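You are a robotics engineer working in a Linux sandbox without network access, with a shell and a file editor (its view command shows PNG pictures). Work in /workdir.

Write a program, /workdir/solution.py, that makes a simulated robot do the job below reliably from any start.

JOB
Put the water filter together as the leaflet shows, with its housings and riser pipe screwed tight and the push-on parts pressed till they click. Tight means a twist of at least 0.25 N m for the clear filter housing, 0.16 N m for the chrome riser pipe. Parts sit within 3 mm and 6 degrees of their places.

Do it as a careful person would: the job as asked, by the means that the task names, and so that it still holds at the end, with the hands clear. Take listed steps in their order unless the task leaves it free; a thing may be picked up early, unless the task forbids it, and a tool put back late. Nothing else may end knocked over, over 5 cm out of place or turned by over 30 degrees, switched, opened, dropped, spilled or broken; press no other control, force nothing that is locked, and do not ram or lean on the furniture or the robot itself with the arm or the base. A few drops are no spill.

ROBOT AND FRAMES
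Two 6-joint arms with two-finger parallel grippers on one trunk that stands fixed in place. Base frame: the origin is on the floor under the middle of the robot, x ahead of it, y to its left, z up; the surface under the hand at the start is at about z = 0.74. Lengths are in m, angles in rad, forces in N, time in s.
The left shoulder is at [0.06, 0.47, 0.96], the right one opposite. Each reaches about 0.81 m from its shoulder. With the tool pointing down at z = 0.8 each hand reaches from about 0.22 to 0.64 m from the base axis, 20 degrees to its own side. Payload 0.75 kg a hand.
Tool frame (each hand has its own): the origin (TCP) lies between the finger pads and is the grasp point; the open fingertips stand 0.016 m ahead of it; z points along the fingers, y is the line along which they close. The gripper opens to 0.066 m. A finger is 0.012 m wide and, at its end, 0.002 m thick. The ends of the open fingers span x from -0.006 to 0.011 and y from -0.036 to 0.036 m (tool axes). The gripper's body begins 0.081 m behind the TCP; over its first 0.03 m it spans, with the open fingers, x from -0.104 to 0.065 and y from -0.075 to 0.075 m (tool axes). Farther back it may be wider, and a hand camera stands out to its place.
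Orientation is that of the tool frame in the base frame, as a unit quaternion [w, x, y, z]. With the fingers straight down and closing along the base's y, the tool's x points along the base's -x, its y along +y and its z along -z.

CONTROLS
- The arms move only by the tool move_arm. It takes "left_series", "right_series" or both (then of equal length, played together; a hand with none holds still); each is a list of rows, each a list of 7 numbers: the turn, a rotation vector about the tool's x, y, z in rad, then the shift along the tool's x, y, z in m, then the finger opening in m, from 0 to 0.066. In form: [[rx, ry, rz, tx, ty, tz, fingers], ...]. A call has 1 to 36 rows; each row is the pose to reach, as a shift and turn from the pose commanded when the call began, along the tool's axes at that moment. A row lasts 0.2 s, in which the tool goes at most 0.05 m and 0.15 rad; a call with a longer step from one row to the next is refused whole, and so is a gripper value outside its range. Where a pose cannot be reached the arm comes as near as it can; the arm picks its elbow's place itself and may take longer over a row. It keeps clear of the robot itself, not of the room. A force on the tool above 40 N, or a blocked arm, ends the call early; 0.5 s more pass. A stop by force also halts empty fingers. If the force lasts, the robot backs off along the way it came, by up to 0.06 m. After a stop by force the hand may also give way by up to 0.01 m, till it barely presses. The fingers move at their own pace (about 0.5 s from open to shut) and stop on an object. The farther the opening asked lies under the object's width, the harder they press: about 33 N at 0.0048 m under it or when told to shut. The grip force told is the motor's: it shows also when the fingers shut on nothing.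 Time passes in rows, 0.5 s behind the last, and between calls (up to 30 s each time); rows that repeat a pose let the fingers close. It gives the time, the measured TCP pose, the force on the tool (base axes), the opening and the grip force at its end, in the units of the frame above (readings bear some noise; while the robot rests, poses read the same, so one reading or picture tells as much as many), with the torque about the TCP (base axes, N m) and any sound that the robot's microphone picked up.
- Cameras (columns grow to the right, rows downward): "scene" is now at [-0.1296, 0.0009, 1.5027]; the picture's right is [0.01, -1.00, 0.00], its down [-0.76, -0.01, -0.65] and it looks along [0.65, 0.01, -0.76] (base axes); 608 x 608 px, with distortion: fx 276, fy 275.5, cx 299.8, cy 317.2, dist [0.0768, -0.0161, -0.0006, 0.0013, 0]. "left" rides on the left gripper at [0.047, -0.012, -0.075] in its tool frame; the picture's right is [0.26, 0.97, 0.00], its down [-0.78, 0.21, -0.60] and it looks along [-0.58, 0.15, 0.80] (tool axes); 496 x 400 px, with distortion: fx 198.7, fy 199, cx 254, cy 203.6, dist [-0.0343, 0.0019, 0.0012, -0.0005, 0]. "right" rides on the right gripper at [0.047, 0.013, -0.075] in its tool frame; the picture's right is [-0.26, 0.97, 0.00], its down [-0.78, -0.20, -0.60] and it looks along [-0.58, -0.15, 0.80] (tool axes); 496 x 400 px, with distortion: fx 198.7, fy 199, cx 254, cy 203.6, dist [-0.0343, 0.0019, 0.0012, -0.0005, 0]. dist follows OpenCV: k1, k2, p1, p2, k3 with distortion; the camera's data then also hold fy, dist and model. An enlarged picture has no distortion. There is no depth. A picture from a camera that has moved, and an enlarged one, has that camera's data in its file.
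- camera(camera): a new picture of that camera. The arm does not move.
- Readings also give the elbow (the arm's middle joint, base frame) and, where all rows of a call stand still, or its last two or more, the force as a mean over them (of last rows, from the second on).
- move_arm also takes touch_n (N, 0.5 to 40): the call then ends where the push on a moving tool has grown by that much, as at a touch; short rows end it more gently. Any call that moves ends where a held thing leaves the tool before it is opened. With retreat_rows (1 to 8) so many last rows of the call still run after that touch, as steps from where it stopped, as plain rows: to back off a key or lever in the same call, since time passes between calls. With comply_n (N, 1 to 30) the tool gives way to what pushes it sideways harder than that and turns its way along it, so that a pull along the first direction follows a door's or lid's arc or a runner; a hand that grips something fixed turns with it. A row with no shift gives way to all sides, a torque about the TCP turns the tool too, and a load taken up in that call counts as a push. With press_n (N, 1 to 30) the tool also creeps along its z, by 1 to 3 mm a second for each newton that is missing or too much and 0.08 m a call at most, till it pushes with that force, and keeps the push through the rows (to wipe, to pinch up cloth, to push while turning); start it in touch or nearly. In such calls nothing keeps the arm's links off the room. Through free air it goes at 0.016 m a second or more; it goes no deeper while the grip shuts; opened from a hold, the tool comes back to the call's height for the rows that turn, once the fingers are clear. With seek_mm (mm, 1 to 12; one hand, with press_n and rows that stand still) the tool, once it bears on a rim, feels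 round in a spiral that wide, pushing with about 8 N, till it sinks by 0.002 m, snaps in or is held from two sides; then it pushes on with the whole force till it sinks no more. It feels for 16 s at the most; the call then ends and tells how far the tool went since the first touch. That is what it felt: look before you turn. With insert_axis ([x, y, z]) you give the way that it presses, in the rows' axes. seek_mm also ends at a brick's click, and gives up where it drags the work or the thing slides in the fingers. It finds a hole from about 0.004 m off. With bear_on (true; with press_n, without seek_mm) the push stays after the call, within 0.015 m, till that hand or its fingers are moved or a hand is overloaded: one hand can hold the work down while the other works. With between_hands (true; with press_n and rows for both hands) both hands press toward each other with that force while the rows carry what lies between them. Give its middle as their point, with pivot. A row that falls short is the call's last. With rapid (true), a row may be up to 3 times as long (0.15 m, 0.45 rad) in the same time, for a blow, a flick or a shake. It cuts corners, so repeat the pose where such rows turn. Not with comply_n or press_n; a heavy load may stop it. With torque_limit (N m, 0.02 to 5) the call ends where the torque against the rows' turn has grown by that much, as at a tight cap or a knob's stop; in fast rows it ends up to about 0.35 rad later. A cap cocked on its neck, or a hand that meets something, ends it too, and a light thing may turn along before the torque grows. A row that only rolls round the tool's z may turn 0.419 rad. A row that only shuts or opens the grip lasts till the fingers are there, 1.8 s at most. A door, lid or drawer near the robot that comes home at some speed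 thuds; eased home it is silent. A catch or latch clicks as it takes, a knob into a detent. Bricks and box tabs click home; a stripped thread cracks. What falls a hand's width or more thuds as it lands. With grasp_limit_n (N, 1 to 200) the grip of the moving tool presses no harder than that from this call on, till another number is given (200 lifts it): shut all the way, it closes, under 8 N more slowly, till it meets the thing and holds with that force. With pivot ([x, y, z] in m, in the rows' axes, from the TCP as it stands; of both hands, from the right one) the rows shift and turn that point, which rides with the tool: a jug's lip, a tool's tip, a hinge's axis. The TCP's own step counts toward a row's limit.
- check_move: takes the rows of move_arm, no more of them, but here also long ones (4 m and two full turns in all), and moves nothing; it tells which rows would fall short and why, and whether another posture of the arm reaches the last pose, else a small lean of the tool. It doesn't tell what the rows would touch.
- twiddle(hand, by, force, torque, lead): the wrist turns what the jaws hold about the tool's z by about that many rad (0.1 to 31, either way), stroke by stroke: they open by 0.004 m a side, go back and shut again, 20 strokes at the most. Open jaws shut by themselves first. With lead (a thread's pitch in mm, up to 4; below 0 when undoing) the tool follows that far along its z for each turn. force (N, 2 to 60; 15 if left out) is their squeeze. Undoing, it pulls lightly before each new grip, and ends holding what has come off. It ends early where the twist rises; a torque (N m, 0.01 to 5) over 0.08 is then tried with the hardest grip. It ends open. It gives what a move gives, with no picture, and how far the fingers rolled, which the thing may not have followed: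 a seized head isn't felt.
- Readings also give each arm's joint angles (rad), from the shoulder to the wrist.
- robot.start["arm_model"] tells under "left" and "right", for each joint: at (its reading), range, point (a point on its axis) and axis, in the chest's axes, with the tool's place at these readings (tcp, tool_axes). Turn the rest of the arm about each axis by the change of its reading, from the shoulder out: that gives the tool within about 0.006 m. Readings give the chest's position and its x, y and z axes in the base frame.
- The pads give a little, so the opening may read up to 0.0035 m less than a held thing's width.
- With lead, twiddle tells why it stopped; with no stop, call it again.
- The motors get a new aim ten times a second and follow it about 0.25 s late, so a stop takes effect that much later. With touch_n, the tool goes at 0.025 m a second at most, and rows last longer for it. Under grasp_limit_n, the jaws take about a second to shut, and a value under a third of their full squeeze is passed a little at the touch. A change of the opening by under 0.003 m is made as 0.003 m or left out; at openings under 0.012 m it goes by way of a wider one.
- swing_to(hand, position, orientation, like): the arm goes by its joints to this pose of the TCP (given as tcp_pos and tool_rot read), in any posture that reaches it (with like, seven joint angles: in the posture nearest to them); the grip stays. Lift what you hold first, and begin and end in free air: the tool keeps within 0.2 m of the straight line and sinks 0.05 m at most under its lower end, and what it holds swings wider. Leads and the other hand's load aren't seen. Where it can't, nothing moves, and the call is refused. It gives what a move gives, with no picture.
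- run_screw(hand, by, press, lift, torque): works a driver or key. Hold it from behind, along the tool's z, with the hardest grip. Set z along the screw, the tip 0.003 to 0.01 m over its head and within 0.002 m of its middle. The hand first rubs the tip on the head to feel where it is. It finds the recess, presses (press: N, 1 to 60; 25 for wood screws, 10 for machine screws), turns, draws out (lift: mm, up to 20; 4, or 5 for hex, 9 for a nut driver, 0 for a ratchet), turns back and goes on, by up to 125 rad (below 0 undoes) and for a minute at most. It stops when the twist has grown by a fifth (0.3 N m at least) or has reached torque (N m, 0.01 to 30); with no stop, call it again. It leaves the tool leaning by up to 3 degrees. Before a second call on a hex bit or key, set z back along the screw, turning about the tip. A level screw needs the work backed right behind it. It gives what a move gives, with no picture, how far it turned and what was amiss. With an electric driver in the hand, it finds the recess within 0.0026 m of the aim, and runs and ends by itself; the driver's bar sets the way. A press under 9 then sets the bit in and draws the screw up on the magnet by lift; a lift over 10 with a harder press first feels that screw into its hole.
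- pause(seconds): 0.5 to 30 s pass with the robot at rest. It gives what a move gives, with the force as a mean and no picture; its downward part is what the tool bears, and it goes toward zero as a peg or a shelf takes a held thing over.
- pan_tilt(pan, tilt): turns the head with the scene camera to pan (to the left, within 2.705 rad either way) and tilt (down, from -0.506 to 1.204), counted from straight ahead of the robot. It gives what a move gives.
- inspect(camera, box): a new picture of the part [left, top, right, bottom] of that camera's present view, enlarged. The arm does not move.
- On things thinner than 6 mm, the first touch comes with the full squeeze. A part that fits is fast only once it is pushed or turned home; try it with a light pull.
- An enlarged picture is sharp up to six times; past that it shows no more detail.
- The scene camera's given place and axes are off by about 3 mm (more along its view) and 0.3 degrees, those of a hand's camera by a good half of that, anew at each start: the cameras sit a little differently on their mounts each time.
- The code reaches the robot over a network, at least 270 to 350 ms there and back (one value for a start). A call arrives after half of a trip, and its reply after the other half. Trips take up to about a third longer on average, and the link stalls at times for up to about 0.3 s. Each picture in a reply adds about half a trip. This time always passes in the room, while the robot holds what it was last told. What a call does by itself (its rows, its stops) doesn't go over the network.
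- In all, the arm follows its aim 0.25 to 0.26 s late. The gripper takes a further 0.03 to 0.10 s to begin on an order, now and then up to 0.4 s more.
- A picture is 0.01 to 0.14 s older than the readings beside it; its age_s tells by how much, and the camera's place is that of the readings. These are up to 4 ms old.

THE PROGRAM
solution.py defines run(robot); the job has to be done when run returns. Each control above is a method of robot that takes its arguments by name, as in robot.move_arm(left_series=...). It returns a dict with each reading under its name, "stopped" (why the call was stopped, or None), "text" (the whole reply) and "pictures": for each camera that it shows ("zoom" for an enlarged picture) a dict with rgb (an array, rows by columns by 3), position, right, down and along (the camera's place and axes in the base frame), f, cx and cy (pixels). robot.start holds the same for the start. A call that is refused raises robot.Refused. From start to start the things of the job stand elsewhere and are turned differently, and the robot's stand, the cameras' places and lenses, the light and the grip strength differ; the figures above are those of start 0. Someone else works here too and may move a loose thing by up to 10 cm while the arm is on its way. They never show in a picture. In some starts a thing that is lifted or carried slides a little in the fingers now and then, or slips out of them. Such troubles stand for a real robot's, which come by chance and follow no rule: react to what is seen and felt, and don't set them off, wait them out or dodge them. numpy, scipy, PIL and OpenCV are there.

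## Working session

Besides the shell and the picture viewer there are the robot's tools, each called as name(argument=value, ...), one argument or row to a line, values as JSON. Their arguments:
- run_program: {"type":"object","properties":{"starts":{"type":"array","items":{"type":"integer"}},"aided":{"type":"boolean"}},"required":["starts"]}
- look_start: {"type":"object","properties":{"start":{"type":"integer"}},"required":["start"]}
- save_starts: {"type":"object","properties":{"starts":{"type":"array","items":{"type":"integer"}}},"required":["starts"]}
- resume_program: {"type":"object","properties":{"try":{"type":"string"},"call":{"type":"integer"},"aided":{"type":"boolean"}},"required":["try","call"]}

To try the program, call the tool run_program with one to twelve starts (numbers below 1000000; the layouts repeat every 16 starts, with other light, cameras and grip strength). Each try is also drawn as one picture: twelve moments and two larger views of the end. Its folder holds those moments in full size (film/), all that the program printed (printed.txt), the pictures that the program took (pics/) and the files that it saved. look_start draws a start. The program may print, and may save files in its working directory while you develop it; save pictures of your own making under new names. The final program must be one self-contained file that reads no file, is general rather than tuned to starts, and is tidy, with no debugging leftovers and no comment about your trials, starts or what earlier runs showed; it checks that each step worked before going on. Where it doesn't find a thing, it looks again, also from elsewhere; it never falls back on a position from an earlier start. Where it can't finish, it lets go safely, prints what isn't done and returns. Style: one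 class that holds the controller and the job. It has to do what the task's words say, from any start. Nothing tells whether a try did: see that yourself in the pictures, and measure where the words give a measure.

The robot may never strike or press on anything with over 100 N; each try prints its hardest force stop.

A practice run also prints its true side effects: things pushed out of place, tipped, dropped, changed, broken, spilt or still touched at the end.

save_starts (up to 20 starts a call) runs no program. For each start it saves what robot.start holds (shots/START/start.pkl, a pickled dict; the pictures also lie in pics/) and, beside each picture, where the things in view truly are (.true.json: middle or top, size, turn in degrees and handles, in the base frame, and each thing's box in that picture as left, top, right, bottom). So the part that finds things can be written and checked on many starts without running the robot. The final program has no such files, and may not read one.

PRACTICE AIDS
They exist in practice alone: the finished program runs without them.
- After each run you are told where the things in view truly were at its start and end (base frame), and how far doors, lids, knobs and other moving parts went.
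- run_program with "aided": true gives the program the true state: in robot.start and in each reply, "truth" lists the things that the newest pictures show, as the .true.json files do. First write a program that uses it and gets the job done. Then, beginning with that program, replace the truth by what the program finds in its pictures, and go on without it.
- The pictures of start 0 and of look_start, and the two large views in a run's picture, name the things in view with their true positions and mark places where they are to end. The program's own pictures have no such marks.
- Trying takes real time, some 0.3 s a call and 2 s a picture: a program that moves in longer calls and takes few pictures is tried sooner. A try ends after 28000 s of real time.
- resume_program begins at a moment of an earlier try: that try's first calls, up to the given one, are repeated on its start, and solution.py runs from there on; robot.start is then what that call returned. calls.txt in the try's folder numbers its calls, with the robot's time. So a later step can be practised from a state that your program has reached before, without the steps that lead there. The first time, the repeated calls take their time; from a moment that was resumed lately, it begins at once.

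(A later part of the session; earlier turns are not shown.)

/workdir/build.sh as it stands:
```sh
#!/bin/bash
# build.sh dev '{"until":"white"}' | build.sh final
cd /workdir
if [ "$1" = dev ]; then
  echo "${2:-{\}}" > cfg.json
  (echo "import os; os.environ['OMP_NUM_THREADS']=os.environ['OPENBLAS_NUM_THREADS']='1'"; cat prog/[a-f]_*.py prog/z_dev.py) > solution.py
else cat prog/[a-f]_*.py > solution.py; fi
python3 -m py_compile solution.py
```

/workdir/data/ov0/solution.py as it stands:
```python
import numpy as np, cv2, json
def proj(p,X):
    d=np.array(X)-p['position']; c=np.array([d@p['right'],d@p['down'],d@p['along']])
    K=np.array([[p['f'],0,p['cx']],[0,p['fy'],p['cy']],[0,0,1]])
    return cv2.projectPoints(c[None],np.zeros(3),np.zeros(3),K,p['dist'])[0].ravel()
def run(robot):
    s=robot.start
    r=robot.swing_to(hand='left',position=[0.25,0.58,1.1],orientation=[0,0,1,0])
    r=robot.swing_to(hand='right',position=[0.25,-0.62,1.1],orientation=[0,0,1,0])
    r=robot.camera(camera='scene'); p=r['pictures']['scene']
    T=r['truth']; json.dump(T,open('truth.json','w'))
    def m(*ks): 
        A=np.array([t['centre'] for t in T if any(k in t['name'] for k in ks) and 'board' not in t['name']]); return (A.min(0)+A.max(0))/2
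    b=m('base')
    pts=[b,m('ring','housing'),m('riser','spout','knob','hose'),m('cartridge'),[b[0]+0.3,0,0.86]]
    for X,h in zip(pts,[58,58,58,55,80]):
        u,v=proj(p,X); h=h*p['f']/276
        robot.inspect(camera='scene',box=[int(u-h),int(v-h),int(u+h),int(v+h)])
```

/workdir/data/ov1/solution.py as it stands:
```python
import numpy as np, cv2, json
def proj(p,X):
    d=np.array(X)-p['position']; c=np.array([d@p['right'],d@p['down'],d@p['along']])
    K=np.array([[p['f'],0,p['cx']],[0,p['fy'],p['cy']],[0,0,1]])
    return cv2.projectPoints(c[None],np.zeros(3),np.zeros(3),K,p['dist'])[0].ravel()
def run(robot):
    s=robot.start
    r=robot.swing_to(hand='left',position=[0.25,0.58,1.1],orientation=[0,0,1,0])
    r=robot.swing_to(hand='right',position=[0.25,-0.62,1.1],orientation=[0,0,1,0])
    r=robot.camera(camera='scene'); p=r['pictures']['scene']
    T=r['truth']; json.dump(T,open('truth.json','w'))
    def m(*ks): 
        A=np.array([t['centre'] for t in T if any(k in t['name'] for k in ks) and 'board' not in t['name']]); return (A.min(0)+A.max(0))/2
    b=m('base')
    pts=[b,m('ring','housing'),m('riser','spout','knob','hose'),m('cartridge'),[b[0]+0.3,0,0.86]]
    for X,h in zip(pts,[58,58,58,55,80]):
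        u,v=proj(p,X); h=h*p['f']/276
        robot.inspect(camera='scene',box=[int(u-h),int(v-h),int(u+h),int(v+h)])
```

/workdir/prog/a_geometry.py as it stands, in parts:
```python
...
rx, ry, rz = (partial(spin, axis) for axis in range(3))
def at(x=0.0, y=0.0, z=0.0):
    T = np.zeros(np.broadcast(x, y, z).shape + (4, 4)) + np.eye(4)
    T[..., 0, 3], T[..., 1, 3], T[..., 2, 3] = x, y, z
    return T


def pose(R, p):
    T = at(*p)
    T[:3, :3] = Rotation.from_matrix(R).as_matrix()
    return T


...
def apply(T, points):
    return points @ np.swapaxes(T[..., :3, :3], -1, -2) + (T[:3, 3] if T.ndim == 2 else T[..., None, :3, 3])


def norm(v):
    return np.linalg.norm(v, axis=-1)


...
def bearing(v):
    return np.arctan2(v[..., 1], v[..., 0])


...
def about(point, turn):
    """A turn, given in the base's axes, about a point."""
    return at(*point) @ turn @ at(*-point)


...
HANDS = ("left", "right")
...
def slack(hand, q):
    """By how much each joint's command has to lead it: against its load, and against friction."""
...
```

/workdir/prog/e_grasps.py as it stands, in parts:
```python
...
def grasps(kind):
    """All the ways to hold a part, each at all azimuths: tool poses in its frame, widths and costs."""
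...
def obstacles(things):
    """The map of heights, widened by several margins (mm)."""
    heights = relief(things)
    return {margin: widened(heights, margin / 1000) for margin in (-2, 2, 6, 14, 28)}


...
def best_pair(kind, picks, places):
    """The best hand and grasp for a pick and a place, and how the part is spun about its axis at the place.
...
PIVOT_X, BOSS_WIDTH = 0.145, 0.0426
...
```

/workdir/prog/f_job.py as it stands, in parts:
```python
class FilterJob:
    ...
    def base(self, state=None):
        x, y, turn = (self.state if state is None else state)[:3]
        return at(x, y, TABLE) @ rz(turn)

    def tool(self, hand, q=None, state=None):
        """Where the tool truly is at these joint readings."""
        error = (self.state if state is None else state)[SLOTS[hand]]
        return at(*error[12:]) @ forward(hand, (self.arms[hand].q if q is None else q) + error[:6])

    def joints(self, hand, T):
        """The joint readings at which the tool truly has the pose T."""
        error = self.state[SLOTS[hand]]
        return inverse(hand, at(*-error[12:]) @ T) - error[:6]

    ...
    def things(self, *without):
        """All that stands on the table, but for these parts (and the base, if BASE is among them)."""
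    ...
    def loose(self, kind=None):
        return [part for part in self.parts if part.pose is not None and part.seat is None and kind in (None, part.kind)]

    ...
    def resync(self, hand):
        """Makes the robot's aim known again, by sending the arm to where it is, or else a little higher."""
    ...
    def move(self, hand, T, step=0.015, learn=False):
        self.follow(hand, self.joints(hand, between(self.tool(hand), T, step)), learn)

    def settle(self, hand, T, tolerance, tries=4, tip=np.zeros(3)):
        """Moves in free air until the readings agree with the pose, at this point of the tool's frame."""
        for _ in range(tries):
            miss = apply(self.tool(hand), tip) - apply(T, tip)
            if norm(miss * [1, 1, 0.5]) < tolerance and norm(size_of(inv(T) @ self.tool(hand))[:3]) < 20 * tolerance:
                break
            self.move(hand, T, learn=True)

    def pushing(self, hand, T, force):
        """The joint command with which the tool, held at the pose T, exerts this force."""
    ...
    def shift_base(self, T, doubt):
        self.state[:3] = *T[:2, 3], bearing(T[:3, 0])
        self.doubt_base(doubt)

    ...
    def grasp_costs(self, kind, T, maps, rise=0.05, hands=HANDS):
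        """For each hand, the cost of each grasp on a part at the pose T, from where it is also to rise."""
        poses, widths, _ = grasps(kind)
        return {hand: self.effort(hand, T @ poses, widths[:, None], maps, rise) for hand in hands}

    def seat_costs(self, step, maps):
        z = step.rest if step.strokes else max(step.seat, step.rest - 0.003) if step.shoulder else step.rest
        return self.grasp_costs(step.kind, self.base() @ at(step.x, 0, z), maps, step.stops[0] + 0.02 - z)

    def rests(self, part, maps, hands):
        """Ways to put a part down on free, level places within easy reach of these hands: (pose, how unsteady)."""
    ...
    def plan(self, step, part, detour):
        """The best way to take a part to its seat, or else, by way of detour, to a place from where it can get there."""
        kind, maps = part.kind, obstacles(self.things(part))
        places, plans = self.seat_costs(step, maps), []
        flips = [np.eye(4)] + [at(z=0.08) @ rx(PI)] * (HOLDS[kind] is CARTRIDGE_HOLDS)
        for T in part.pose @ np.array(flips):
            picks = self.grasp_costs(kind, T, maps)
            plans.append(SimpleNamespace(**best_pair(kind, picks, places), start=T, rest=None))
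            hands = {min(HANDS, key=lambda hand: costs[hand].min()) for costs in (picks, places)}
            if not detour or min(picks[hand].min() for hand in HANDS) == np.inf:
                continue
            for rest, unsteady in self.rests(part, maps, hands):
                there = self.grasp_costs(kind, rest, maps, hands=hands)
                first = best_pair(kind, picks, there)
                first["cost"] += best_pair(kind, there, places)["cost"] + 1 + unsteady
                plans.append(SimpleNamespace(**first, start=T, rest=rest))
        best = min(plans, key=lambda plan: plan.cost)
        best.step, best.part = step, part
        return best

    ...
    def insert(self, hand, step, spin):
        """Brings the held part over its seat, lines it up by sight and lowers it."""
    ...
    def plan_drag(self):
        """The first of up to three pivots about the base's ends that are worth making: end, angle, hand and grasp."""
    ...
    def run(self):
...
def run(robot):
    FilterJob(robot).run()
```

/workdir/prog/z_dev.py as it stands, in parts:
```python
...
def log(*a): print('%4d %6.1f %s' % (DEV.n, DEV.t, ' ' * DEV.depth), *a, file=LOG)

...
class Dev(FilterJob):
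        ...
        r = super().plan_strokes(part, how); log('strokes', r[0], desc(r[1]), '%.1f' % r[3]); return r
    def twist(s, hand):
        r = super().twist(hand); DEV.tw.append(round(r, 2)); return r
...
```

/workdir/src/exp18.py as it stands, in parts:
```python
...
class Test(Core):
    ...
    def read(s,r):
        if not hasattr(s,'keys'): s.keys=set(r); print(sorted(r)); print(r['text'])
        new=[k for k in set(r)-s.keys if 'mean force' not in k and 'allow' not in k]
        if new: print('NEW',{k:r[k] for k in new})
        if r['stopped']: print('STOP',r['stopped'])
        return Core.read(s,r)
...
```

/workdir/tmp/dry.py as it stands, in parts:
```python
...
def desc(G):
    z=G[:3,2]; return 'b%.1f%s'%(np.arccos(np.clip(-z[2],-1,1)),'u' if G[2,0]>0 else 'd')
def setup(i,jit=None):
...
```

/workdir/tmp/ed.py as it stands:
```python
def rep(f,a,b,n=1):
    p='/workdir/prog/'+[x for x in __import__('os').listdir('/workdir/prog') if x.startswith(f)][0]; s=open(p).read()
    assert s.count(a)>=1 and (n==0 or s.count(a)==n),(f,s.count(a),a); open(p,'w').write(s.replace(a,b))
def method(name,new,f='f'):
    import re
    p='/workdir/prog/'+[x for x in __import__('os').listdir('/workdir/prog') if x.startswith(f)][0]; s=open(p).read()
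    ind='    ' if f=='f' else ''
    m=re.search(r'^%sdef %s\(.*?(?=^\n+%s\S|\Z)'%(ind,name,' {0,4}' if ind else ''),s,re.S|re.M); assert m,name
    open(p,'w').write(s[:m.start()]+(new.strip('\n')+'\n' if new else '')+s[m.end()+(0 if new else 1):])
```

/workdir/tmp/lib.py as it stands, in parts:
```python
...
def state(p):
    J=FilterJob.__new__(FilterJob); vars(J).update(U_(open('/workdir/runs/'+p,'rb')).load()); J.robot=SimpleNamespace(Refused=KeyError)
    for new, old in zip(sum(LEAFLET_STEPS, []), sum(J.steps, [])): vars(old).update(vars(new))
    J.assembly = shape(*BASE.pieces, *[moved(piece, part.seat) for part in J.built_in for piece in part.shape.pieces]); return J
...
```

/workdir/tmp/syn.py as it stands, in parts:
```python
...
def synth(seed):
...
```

```bash
cd /workdir && grep -n -B1 -A14 "^RESTS" prog/*.py | cut -c1-200; cat > tmp/q2.py <<'EOF'
import sys; sys.argv=['x','lib']
exec(open('/workdir/tmp/syn.py').read())
def upto(J,kind):
    for n in range(6):
        d=J.plan_drag()
        if not d: break
        J.shift_base(J.base()@about(np.array([-d[0]*PIVOT_X,0,0]),rz(d[1])),0)
    for grp in J.steps:
        for st in grp:
            if st.kind==kind: return st
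            p=J.loose(st.kind)[0]; p.seat=at(st.x,0,st.seat); J.things()
def show(c,tag):
    poses,w,cs=grasps('spout')
    for h in c:
        t=c[h]+cs; idx=np.argsort(t.ravel())[:6]
        print('  ',tag,h,int(np.isfinite(t).sum()),*['%.1f:%s/az%.0f/z%.0f/w%.0f'%(t.ravel()[i],desc(poses.reshape(-1,4,4)[i]),np.degrees(bearing(poses.reshape(-1,4,4)[i][:3,2])),1000*poses.reshape(-1,4,4)[i][2,3],1000*w[i//24]) for i in idx if t.ravel()[i]<99])
if __name__ in('x',):
  for tag,J in (('2',setup(2)),('10',setup(10)),('s11',synth(11))):
    st=upto(J,'spout'); part=J.loose('spout')[0]; maps=obstacles(J.things(part)); print(tag,J.state[:2],np.degrees(J.state[2]),apply(J.base(),np.array([st.x,0,0])),'part',part.pose[:3,3],part.pose[2,:3].round(2))
    places=J.seat_costs(st,maps); show(places,'seat'); picks=J.grasp_costs('spout',part.pose,maps); show(picks,'pick')
    hands = {min(HANDS, key=lambda hand: costs[hand].min()) for costs in (picks, places)}; o={}
    for rest,u in J.rests(part,maps,hands):
        there=J.grasp_costs('spout',rest,maps,hands=hands); k=tuple(rest[2,:3].round(1)); a=o.setdefault(k,[99,99,0]); a[0]=min(a[0],best_pair('spout',picks,there)['cost']); a[1]=min(a[1],best_pair('spout',there,places)['cost']); a[2]+=1
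    print(o)
EOF
OMP_NUM_THREADS=1 python tmp/q2.py; grep -h "PLAN spout" runs/04[01]*/log.txt | cut -c1-100
```

```text
prog/d_survey.py-54-UPRIGHT = (np.eye(4), 0, 1)
prog/d_survey.py:55:RESTS = {
prog/d_survey.py-56-    "ring": [UPRIGHT], "housing": [UPRIGHT, (ry(1.595), 2 * PI, 1)], "connector": [(ry(PI / 2), 2 * PI, 1)],
prog/d_survey.py-57-    **{colour: [UPRIGHT, (ry(PI / 2), PI, 1)] for colour in ("white", "black", "green")},
prog/d_survey.py-58-    "riser": [UPRIGHT, (ry(1.675), 2 * PI, 1)], "knob": [UPRIGHT, (ry(PI), 0, 1), (ry(PI / 2), 2 * PI, 0.9)],
prog/d_survey.py-59-    "spout": [(np.eye(4), 2 * PI, 0.8), (rx(0.15) @ ry(PI / 2), 2 * PI, 1), (rx(0.15) @ ry(-PI / 2), 2 * PI, 1)],
prog/d_survey.py-60-}
prog/d_survey.py-61-
prog/d_survey.py-62-
prog/d_survey.py-63-# ---------------------------------------------------------------- finding things
prog/d_survey.py-64-
prog/d_survey.py-65-# Where each paint lies in (green - red, blue - green) / brightness, its spread there, and its range of brightness.
prog/d_survey.py-66-PAINTS = {
prog/d_survey.py-67-    "red": (-0.8, -0.03, 0.16, 0.15, 9), "orange": (-0.57, -0.3, 0.14, 0.2, 9), "blue": (0.24, 0.6, 0.2, 0.12, 9),
prog/d_survey.py-68-    "green": (0.62, -0.45, 0.18, 0.12, 9), "mint": (0.24, -0.17, 0.14, 0.25, 9), "black": (0, 0, 9, -1, 0.22),
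prog/d_survey.py-69-    "white": (-0.01, -0.02, 0.07, 0.68, 9), "chrome": (-0.02, -0.02, 0.07, 0.2, 9), "wood": (-0.12, -0.18, 0.07, 0.4, 9),
2 [ 0.5 -0. ] -42.34056036165675 [ 0.6 -0.1  0.7] part [ 0.3 -0.3  0.8] [ 1.   0.1 -0. ]
   seat left 0
   seat right 210 0.3:b0.6d/az60/z25/w24 0.3:b0.6d/az75/z25/w24 0.3:b0.6d/az90/z25/w24 0.3:b0.6d/az105/z25/w24 0.3:b0.6u/az105/z21/w24 0.4:b0.8d/az105/z25/w24
   pick left 0
   pick right 26 1.2:b1.4d/az180/z12/w24 1.2:b1.4u/az180/z6/w24 1.7:b1.2u/az180/z9/w24 1.9:b1.4u/az180/z5/w24 2.0:b1.4u/az-150/z6/w24 2.1:b1.4u/az-165/z5/w24
{(np.float64(0.0), np.float64(0.0), np.float64(1.0)): [99, np.float64(0.3100942290329022), 62], (np.float64(-1.0), np.float64(0.1), np.float64(0.0)): [99, 99, 63], (np.float64(1.0), np.float64(0.1), np.float64(0.0)): [np.float64(1.2429789494295578), 99, 63]}
10 [0.4 0.1] 30.405027065774934 [0.6 0.1 0.7] part [ 0.3 -0.4  0.8] [ 1.   0.1 -0. ]
   seat left 695 0.3:b0.4d/az-45/z28/w24 0.3:b0.4d/az-60/z28/w24 0.3:b0.4u/az-105/z26/w24 0.3:b0.4u/az-90/z26/w24 0.3:b0.4d/az-75/z28/w24 0.3:b0.4d/az-90/z28/w24
   seat right 0
   pick left 0
   pick right 7 1.5:b1.4u/az180/z5/w24 1.5:b1.4u/az180/z6/w24 1.8:b1.2u/az180/z9/w24 2.3:b1.4d/az180/z12/w24 3.0:b1.4u/az-150/z6/w24 3.0:b1.4u/az-150/z12/w24
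{(np.float64(0.0), np.float64(0.0), np.float64(1.0)): [99, np.float64(0.3490000000000001), 66], (np.float64(-1.0), np.float64(0.1), np.float64(0.0)): [99, np.float64(3.2430290860087148), 66], (np.float64(1.0), np.float64(0.1), np.float64(0.0)): [np.float64(1.4893931544937378), 99, 66]}
s11 [ 0.5 -0. ] -52.82105217823867 [ 0.6 -0.1  0.7] part [ 0.4 -0.2  0.8] [-1.   0.1  0. ]
   seat left 0
   seat right 204 0.3:b0.6d/az105/z25/w24 0.3:b0.6d/az90/z25/w24 0.3:b0.6u/az105/z21/w24 0.4:b0.8u/az105/z20/w24 0.4:b0.8d/az105/z25/w24 0.4:b0.6d/az75/z28/w24
   pick left 0
   pick right 32 0.7:b1.4u/az0/z5/w24 1.2:b1.4u/az0/z6/w24 1.2:b1.4d/az0/z12/w24 1.3:b1.2u/az0/z9/w24 1.5:b1.0u/az-15/z11/w24 1.5:b1.0d/az-15/z16/w24
{(np.float64(0.0), np.float64(0.0), np.float64(1.0)): [99, np.float64(0.3100942290329022), 62], (np.float64(-1.0), np.float64(0.1), np.float64(0.0)): [np.float64(0.749), 99, 63], (np.float64(1.0), np.float64(0.1), np.float64(0.0)): [99, 99, 63]}
 892 1601.7  PLAN spout 0.138 right 3.3 lean1.0d az-2.6 z28 spin 0.00  0.2s
 919 1612.5  PLAN spout 0.138 right 2.6 lean1.0d az-2.6 z28 spin 0.00  0.2s
1076 1912.6  PLAN spout 0.138 right 3.2 lean1.0u az-2.6 z23 spin 0.00  0.2s
 959 1690.0  PLAN spout 0.138 right 2.7 lean1.0d az-2.6 z16 spin 0.00  0.2s
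1024 1764.3  PLAN spout 0.138 right 3.2 lean1.0d az-2.9 z14 spin 0.00  0.2s
1127 1852.8  PLAN spout 0.138 right 7.3 lean1.4u az3.1 z5 spin 0.00 rest 5.9s
1143 1885.6  PLAN spout 0.138 left 4.1 lean1.0u az-2.6 z23 spin 0.00  0.2s
 896 1599.6  PLAN spout 0.138 right 2.8 lean1.2u az-2.6 z19 spin 0.00  0.3s
1129 1920.5  PLAN spout 0.138 right 1.3 lean1.0d az-2.6 z26 spin 0.00  0.3s
1040 1794.9  PLAN spout 0.138 right 1.8 lean1.0d az-2.6 z28 spin 0.00  0.3s
 988 1739.7  PLAN spout 0.138 right 3.5 lean1.0d az-2.9 z14 spin 0.00  0.3s
 922 1632.9  PLAN spout 0.138 right 3.4 lean1.0d az-2.6 z26 spin 0.00 rest 7.9s
 940 1681.8  PLAN spout 0.138 left 0.2 lean0.0d az-1.3 z28 spin 0.00  0.3s
1245 2079.3  PLAN spout 0.138 right 11.0 lean1.4u az3.1 z6 spin 0.00 rest 6.7s
1261 2114.3  PLAN spout 0.138 right 3.7 lean1.0d az-2.6 z28 spin 0.00 rest 6.1s
1277 2152.2  PLAN spout 0.138 right 0.3 lean0.4d az1.3 z25 spin 0.00  0.2s
1274 2119.7  PLAN spout 0.138 right 4.7 lean1.0d az-2.9 z14 spin 0.00 rest 5.5s
1292 2157.3  PLAN spout 0.138 left 1.7 lean1.0d az-2.6 z28 spin 0.00  0.2s
1261 2181.7  PLAN spout 0.138 right 5.0 lean1.0d az-2.9 z16 spin 0.00  0.3s
1036 1816.4  PLAN spout 0.138 right 4.3 lean0.8u az-2.9 z39 spin 0.00 rest 6.3s
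1052 1858.8  PLAN spout 0.138 right 0.3 lean0.6d az1.0 z25 spin 0.00  0.2s
```

```bash
cd /workdir && cat > tmp/p4.py <<'EOF'
import sys; sys.path.insert(0,'/workdir/tmp')
from ed import *
rep('f', """            for rest, unsteady in self.rests(part, maps, hands):
                there = self.grasp_costs(kind, rest, maps, hands=hands)
                first = best_pair(kind, picks, there)
                first["cost"] += best_pair(kind, there, places)["cost"] + 1 + unsteady
                plans.append(SimpleNamespace(**first, start=T, rest=rest))
""", """            rests = [(rest, unsteady, self.grasp_costs(kind, rest, maps, hands=hands))
                     for rest, unsteady in self.rests(part, maps, hands)]
            goals = places
            for _ in range(2 * bool(rests)):
                onward = []
                for rest, unsteady, there in rests:
                    first, remaining = best_pair(kind, picks, there), best_pair(kind, there, goals)["cost"] + 1 + unsteady
                    first["cost"] += remaining
                    plans.append(SimpleNamespace(**first, start=T, rest=rest))
                    onward.append({hand: there[hand] + remaining + 2 for hand in hands})
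                goals = {hand: np.min([costs[hand] for costs in onward], 0) for hand in hands}
""")
rep('f', '''"""The best way to take a part to its seat, or else, by way of detour, to a place from where it can get there."""''',
 '''"""The best way to take a part to its seat; a detour may first put it down once or twice, to grip it anew."""''')
EOF
python tmp/p4.py; ./build.sh dev '{}'; export OMP_NUM_THREADS=1 OPENBLAS_NUM_THREADS=1; ( (python tmp/dry.py 0 1 2 3 4 5 6 7 8 9 10 11 12 13 14 15; python tmp/syn.py 26 36) > tmp/d0.txt 2>&1 & python tmp/syn.py 0 26 > tmp/d1.txt 2>&1 & wait); for f in tmp/d0.txt tmp/d1.txt; do awk '{o=$1; for(i=2;i<=NF;i++) if($i~/spo|FAIL/) o=o" "$i; printf "%s n%d %s| ", o, NF, $NF}' $f; echo; done
```

```text
0 spoR>7.0 spoR:0.1 n26 10s| 1 spoR:2.3 n25 5s| 2 spoR>8.9 spoR>3.7 spoR:0.3 n29 15s| 3 spoR>4.3 spoL:0.4 n29 7s| 4 spoR:3.5 n26 4s| 5 spoR:1.7 n27 4s| 6 spoR:3.1 n25 5s| 7 spoR:5.6 n25 4s| 8 spoR:2.5 n27 5s| 9 spoR>3.6 spoR:0.3 n27 11s| 10 spoR>14.4 spoR>8.9 spoL:3.2 n30 19s| 11 spoR:4.4 n27 6s| 12 spoR:2.1 n26 4s| 13 spoR:3.2 n25 5s| 14 spoR:2.3 n25 4s| 15 spoR>5.3 spoL:1.9 n28 10s| 26 spoR>4.0 spoL:0.3 n28 10s| 27 spoR>4.4 spoR:0.3 n26 9s| 28 spoR:6.1 n28 13s| 29 spoR:1.9 n27 4s| 30 spoR>4.2 spoL:0.5 n27 14s| 31 spoR>6.9 spoL:2.4 n30 14s| 32 spoR:2.4 n27 6s| 33 spoR>3.5 spoR:0.0 n27 14s| 34 spoR>4.2 spoL:0.1 n27 13s| 35 spoR>5.0 spoR:2.4 n27 12s| 
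0 spoR>6.9 spoL:1.1 n27 10s| 1 spoR>3.9 spoL:0.0 n28 12s| 2 spoR>6.3 spoR:0.3 n27 8s| 3 spoR:2.3 n27 4s| 4 spoR>4.2 spoL:0.0 n27 12s| 5 spoR>8.4 spoR>3.6 spoR:0.2 n28 18s| 6 spoR>4.0 spoL:0.0 n26 12s| 7 spoR>4.2 spoR:0.3 n27 8s| 8 spoR>5.1 spoL:0.0 n28 15s| 9 spoR>6.3 spoL:0.3 n26 9s| 10 spoR:2.4 n28 4s| 11 spoR>8.4 spoR>3.7 spoR:0.3 n29 15s| 12 spoR:2.7 n26 4s| 13 spoR>3.8 spoR:0.2 n27 12s| 14 spoR>4.8 spoL:0.7 n30 13s| 15 spoR>9.7 spoR:4.1 n28 14s| 16 spoR:3.3 n27 4s| 17 spoR>5.0 spoL:1.8 n27 9s| 18 spoR>5.5 spoR:0.3 n27 14s| 19 spoR:3.4 n27 5s| 20 spoR:5.1 n28 6s| 21 spoR:2.2 n28 5s| 22 spoR>4.7 spoR:0.6 n30 12s| 23 spoR>6.1 spoL:0.1 n28 12s| 24 FAIL:spout n26 5s| 25 spoR>9.1 spoR>3.7 spoR:0.3 n28 17s| 
```

```bash
cd /workdir && cat > tmp/e33.py <<'EOF'
def experiment(s):
    def info(tag, hand, T):
        a = s.arms[hand]; log(tag, hand, (s.tool(hand) - T)[:3, 3] * 1000, 'q', np.round(a.q * 100), 'err', (a.q - s.joints(hand, T)) * 1000, 'bias', a.bias * 1000, 'lead', (a.command - a.q - slack(hand, a.q)[0]) * 1000, 'fr', slack(hand, a.q)[1] * 1000, 'F', s.reading[hand + '_ft_force'])
    old = s.settle
    def settle(hand, T, tol, *a):
        old(hand, T, tol, *a); info('A', hand, T)
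        if norm((s.tool(hand) - T)[:3, 3]) > 1.3 * tol and hand == 'left':
            log(s.reading['text'][:600].replace('\n', ' | '))
            s.resync(hand); info('R', hand, T); old(hand, T, tol, *a); info('B', hand, T)
    s.settle = settle
    s.steps[5][0].done = True
    s.run()
EOF
./build.sh dev '{"resume":"/workdir/runs/043_start10/st/1195.pkl","exp":"/workdir/tmp/e33.py"}'
```

```text
(no output)
```

resume_program(
  try="043_start10",
  call=1195,
  aided=true,
)

```text
start 10: the program ran to its end; ended at 1979 s after 1 calls; force stops 0; side effects: none; picture: runs/045_start10/film.png
truly, at the start (base frame, m): white filter base middle [0.462, 0.039, 0.764], turned 23.0 degrees; red seal ring middle [0.361, 0.455, 0.757], turned 91.0 degrees; white sediment cartridge middle [0.646, -0.173, 0.78], turned 114.0 degrees; red seal ring middle [0.362, 0.377, 0.757], turned 91.0 degrees; black carbon cartridge middle [0.534, -0.128, 0.78], turned -10.0 degrees; red seal ring middle [0.364, 0.299, 0.757], turned 91.0 degrees; green mineral cartridge middle [0.54, -0.208, 0.788], turned 108.0 degrees; clear filter housing middle [0.451, 0.451, 0.774], turned -179.0 degrees; clear filter housing middle [0.462, 0.379, 0.774], turned 163.0 degrees; clear filter housing middle [0.494, 0.301, 0.793], turned 91.0 degrees; chrome riser pipe middle [0.316, -0.314, 0.759], turned -11.0 degrees; chrome swivel spout middle [0.318, -0.409, 0.757], turned -39.0 degrees; blue tap knob middle [0.392, -0.339, 0.756], turned -38.0 degrees; orange hose connector middle [0.319, -0.196, 0.76], turned -174.0 degrees; beige cartridge board middle [0.422, -0.311, 0.751], turned -89.0 degrees; green housing board middle [0.432, 0.378, 0.747], turned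 -89.0 degrees
truly, at the end (base frame, m): white filter base middle [0.446, 0.074, 0.764], turned 38.0 degrees; red seal ring middle [0.384, 0.026, 0.772], turned 125.0 degrees; white sediment cartridge middle [0.385, 0.026, 0.81], turned 152.0 degrees; red seal ring middle [0.447, 0.074, 0.772], turned 126.0 degrees; black carbon cartridge middle [0.446, 0.075, 0.81], turned 27.0 degrees; red seal ring middle [0.507, 0.122, 0.772], turned 127.0 degrees; green mineral cartridge middle [0.507, 0.123, 0.81], turned 42.0 degrees; clear filter housing middle [0.446, 0.074, 0.819], turned 137.0 degrees; clear filter housing middle [0.385, 0.026, 0.819], turned -129.0 degrees; clear filter housing middle [0.507, 0.122, 0.819], turned 19.0 degrees; chrome riser pipe middle [0.555, 0.159, 0.814], turned -68.0 degrees; chrome swivel spout middle [0.579, 0.163, 0.865], turned 98.0 degrees; blue tap knob middle [0.392, -0.339, 0.756], turned -38.0 degrees; orange hose connector middle [0.339, -0.01, 0.794], turned -71.0 degrees; water filter leaflet middle [0.789, 0.095, 0.873], turned -98.0 degrees; green housing board middle [0.432, 0.378, 0.747], turned -89.0 degrees
ceback (most recent call last):
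  File "solution.py", line 2001, in run
    if CFG.get('exp'): exec(open(CFG['exp']).read(), globals()); experiment(job)
                                                                 ~~~~~~~~~~^^^^^
  File "<string>", line 12, in experiment
  File "solution.py", line 1833, in run
    self.advance(steps)
    ~~~~~~~~~~~~^^^^^^^
  File "solution.py", line 1967, in advance
    with open('st/%04d.pkl' % DEV.n, 'wb') as f: P(f).dump(d)
                                                 ~~~~~~~~~^^^
AttributeError: Can't get local object 'experiment.<locals>.settle'
```

```bash
cd /workdir && grep -v "track\|press\|grip" runs/045_start10/log.txt | cut -c1-620
```

```text
1196    0.0  CRASH Traceback (most recent call last):
  File "solution.py", line 2001, in run
    if CFG.get('exp'): exec(open(CFG['exp']).read(), globals()); experiment(job)
                                                                 ~~~~~~~~~~^^^^^
  File "<string>", line 12, in experiment
  File "solution.py", line 1833, in run
    self.advance(steps)
    ~~~~~~~~~~~~^^^^^^^
  File "solution.py", line 1967, in advance
    with open('st/%04d.pkl' % DEV.n, 'wb') as f: P(f).dump(d)
                                                 ~~~~~~~~~^^^
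AttributeError: Can't get local object 'experiment.<locals>.settle'

1196    0.0  END cpu 2 mem 116 undone ['knob']
```

```bash
cd /workdir && sed -i "s/    old = s.settle/    old = Dev.settle/; s/def settle(hand, T, tol, \*a)/def settle(s, hand, T, tol, *a)/; s/old(hand/old(s, hand/g; s/    s.settle = settle/    Dev.settle = settle/" tmp/e33.py; cat tmp/e33.py | tail -9
```

```text
    old = Dev.settle
    def settle(s, hand, T, tol, *a):
        old(s, hand, T, tol, *a); info('A', hand, T)
        if norm((s.tool(hand) - T)[:3, 3]) > 1.3 * tol and hand == 'left':
            log(s.reading['text'][:600].replace('\n', ' | '))
            s.resync(hand); info('R', hand, T); old(s, hand, T, tol, *a); info('B', hand, T)
    Dev.settle = settle
    s.steps[5][0].done = True
    s.run()
```

resume_program(
  try="043_start10",
  call=1195,
  aided=true,
)

```text
start 10: the program ran to its end; ended at 2068 s after 52 calls; force stops 0; side effects: none; picture: runs/046_start10/film.png
truly, at the start (base frame, m): white filter base middle [0.462, 0.039, 0.764], turned 23.0 degrees; red seal ring middle [0.361, 0.455, 0.757], turned 91.0 degrees; white sediment cartridge middle [0.646, -0.173, 0.78], turned 114.0 degrees; red seal ring middle [0.362, 0.377, 0.757], turned 91.0 degrees; black carbon cartridge middle [0.534, -0.128, 0.78], turned -10.0 degrees; red seal ring middle [0.364, 0.299, 0.757], turned 91.0 degrees; green mineral cartridge middle [0.54, -0.208, 0.788], turned 108.0 degrees; clear filter housing middle [0.451, 0.451, 0.774], turned -179.0 degrees; clear filter housing middle [0.462, 0.379, 0.774], turned 163.0 degrees; clear filter housing middle [0.494, 0.301, 0.793], turned 91.0 degrees; chrome riser pipe middle [0.316, -0.314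, 0.759], turned -11.0 degrees; chrome swivel spout middle [0.318, -0.409, 0.757], turned -39.0 degrees; blue tap knob middle [0.392, -0.339, 0.756], turned -38.0 degrees; orange hose connector middle [0.319, -0.196, 0.76], turned -174.0 degrees; beige cartridge board middle [0.422, -0.311, 0.751], turned -89.0 degrees; green housing board middle [0.432, 0.378, 0.747], turned -89.0 degrees
truly, at the end (base frame, m): white filter base middle [0.446, 0.074, 0.764], turned 38.0 degrees; red seal ring middle [0.384, 0.026, 0.772], turned 125.0 degrees; white sediment cartridge middle [0.385, 0.026, 0.81], turned 152.0 degrees; red seal ring middle [0.447, 0.074, 0.772], turned 126.0 degrees; black carbon cartridge middle [0.446, 0.075, 0.81], turned 27.0 degrees; red seal ring middle [0.507, 0.122, 0.772], turned 127.0 degrees; green mineral cartridge middle [0.507, 0.123, 0.81], turned 42.0 degrees; clear filter housing middle [0.446, 0.074, 0.819], turned 137.0 degrees; clear filter housing middle [0.385, 0.026, 0.819], turned -129.0 degrees; clear filter housing middle [0.507, 0.122, 0.819], turned 19.0 degrees; chrome riser pipe middle [0.555, 0.159, 0.814], turned -68.0 degrees; chrome swivel spout middle [0.579, 0.163, 0.865], turned 98.0 degrees; blue tap knob middle [0.555, 0.159, 0.882], turned -45.0 degrees; orange hose connector middle [0.339, -0.01, 0.794], turned -71.0 degrees
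The water filter is assembled.
```

```bash
cd /workdir && grep -v "track\|press\|grip " runs/046_start10/log.txt | cut -c1-620
```

```text
1196    0.0  === ADVANCE knob cpu 1
1196    0.0  PLAN knob 0.138 right 2.7 lean0.0d az0.0 z21 spin 0.00 rest 1.4s
1196    0.0  take 
1202 1988.4   A right [ 0.3 -0.3  0. ] q [ 34.  35. 205.   7.  77.  35.] err [-1.2  0.9 -1.8  0.1  2.  -1.7] bias [-2.8  0.1 -2.5  0.8  1.  -2.9] lead [ -3.7 -13.1  -7.8  -3.2   4.4  -4.5] fr [ 1.7 12.6  6.6  4.   4.8  2.8] F [-0.7, -0.4, -5.6]
1205 1993.1  put_down right 
1209 1999.2   A right [-1.3  0.4 -1.1] q [ 94.  54. 181.   6.  81.  96.] err [ 2.9  0.9  3.6  0.6 -6.2  0.5] bias [-0.9 -0.3 -1.1 -0.2  1.8 -0.1] lead [ -4.6  12.6 -10.3   3.4   1.4   2.3] fr [ 1.7 13.5  6.7  4.   4.8  2.8] F [-3.8, -4.6, 3.3]
1213 2004.8  === ADVANCE knob cpu 2 ([0.446, 0.074, 0.764], 38.0)
1213 2004.8  PLAN knob 0.138 left 1.0 lean0.4d az-1.3 z21 spin -0.79  0.1s
1213 2004.8  take 
1221 2019.4   A left [-0.4  1.4  1.4] q [115.  91. 106.  12.  81. -16.] err [-0.5 -8.4 11.8  1.  -3.8 -3.5] bias [ 0.6  8.  -8.  -1.8  5.3  6. ] lead [  2.7  32.  -27.2  -6.6  12.8  11.3] fr [ 1.7 15.7  7.3  4.   4.8  2.8] F [-0.1, 2.3, 2.9]
1221 2019.4   time_s: 2019.4 | left_tcp_pos: [0.2952, -0.1055, 0.7924] | left_tool_rot: [0.134, 0.573, 0.798, -0.131] | left_ft_force: [-0.1, 2.3, 2.9] | left_moment: [0.21, 0.17, -0.02] | left_opening: 0.0377 | left_grip_force: 0.0 | left_joint angles: [1.154, 0.916, 0.0, 1.056, 0.122, 0.808, -0.162] | left_elbow: [0.171, 0.2192, 1.095] | right_tcp_pos: [0.2661, -0.5922, 1.1019] | right_tool_rot: [-0.006, 0.161, 0.987, 0.028] | right_ft_force: [3.4, -2.4, -0.1] | right_moment: [-0.17, -0.14, -0.05] | right_opening: 0.0374 | right_grip_force: 0.1 | right_joint angles: [-0.572, -0.365, 0.0, 1.803, 0.045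, 1.737, -0
1222 2020.4   R left [0.3 0.7 2.3] q [115.  92. 105.  12.  81. -16.] err [-0.6 -7.9  8.3 -1.  -3.6 -3.5] bias [0. 0. 0. 0. 0. 0.] lead [ 0.1 -0.4  3.6  2.  -0.2 -0. ] fr [ 1.7 15.7  7.3  4.   4.8  2.8] F [3.8, -8.5, -1.1]
1223 2021.7   B left [ 0.2 -0.3  2.1] q [115.  92. 104.  12.  82. -16.] err [-0.8 -1.5 -4.6  2.8  6.8 -2.5] bias [ 0.2  0.4  1.4 -0.8 -2.1  0.8] lead [ 2.5 17.3 -2.7  1.2 -2.   5.3] fr [ 1.7 15.8  7.3  4.   4.8  2.8] F [-7.4, 13.7, 1.4]
1226 2026.4  insert left knob -0.7853981633974483
1230 2042.8   A left [-0.2  0.6 -1.4] q [  43.   72.   98.   39.  126. -104.] err [-0.1 -0.8  5.6 -1.8 -4.4 -0.2] bias [ 0.   0.2 -1.7  0.5  1.3  0.1] lead [  1.8  16.  -13.   -2.2   9.2   3. ] fr [ 1.7 15.3  7.4  4.   4.8  2.8] F [-10.7, 5.9, -2.1]
1232 2042.8   A left [-0.1 -0.  -1.9] q [  43.   72.   98.   39.  126. -104.] err [ 0.2 -0.3  7.3  0.9 -8.  -0.7] bias [ 0.   0.2 -1.7  0.5  1.3  0.1] lead [ 1.3 15.4 -8.6 -2.5  4.8 -0.4] fr [ 1.7 15.3  7.4  4.   4.8  2.8] F [-10.7, 5.9, -2.1]
1233 2045.7   A left [0.4 0.4 1.1] q [  43.   72.  100.   39.  124. -104.] err [ 0.1 -1.1 -2.2 -3.1  1.8  4.4] bias [-0.   0.6 -1.   1.5  0.8 -1.3] lead [ 0.8 16.6  7.9  7.7 -5.2 -7.2] fr [ 1.7 15.3  7.4  4.   4.8  2.8] F [1.6, -0.7, 4.0]
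1236 2048.6   A left [ 0.4 -0.1  0.6] q [  43.   73.  100.   39.  123. -105.] err [-0.4 -0.9  0.1  1.1 -1.7  1.6] bias [ 0.1  0.8 -1.1  1.1  1.3 -1.7] lead [ 2.1 16.8  6.2 -1.5 -2.3 -5.6] fr [ 1.7 15.3  7.4  4.   4.8  2.8] F [1.0, 0.5, 3.8]
1236 2048.6   lower left knob 
1240 2055.9    HEARD snap
1244 2061.4  secure knob
1244 2061.4   seat_of knob 0.133
1246 2061.4  finish
1247 2067.4  END cpu 5 mem 157 undone []
```

```bash
cd /workdir && cat > tmp/p5.py <<'EOF'
import sys; sys.path.insert(0,'/workdir/tmp')
from ed import *
rep('f', """                break
            self.move(hand, T, learn=True)
""", """                break
            if abs(self.arms[hand].bias).max() > 0.0075:
                self.resync(hand)
            self.move(hand, T, learn=True)
""")
rep('z', """    def twist(s, hand):""", """    def resync(s, hand):
        log('resync', hand, s.arms[hand].bias * 1000); super().resync(hand)
    def twist(s, hand):""")
EOF
python tmp/p5.py; ./build.sh dev '{}'; rm -rf bak/prog_047; cp -r prog bak/prog_047; df -h /workdir | tail -1; du -sh runs | tail -1
```

```text
/dev/vda        252G  6.2G   75G   8% /
4.1G	runs
```

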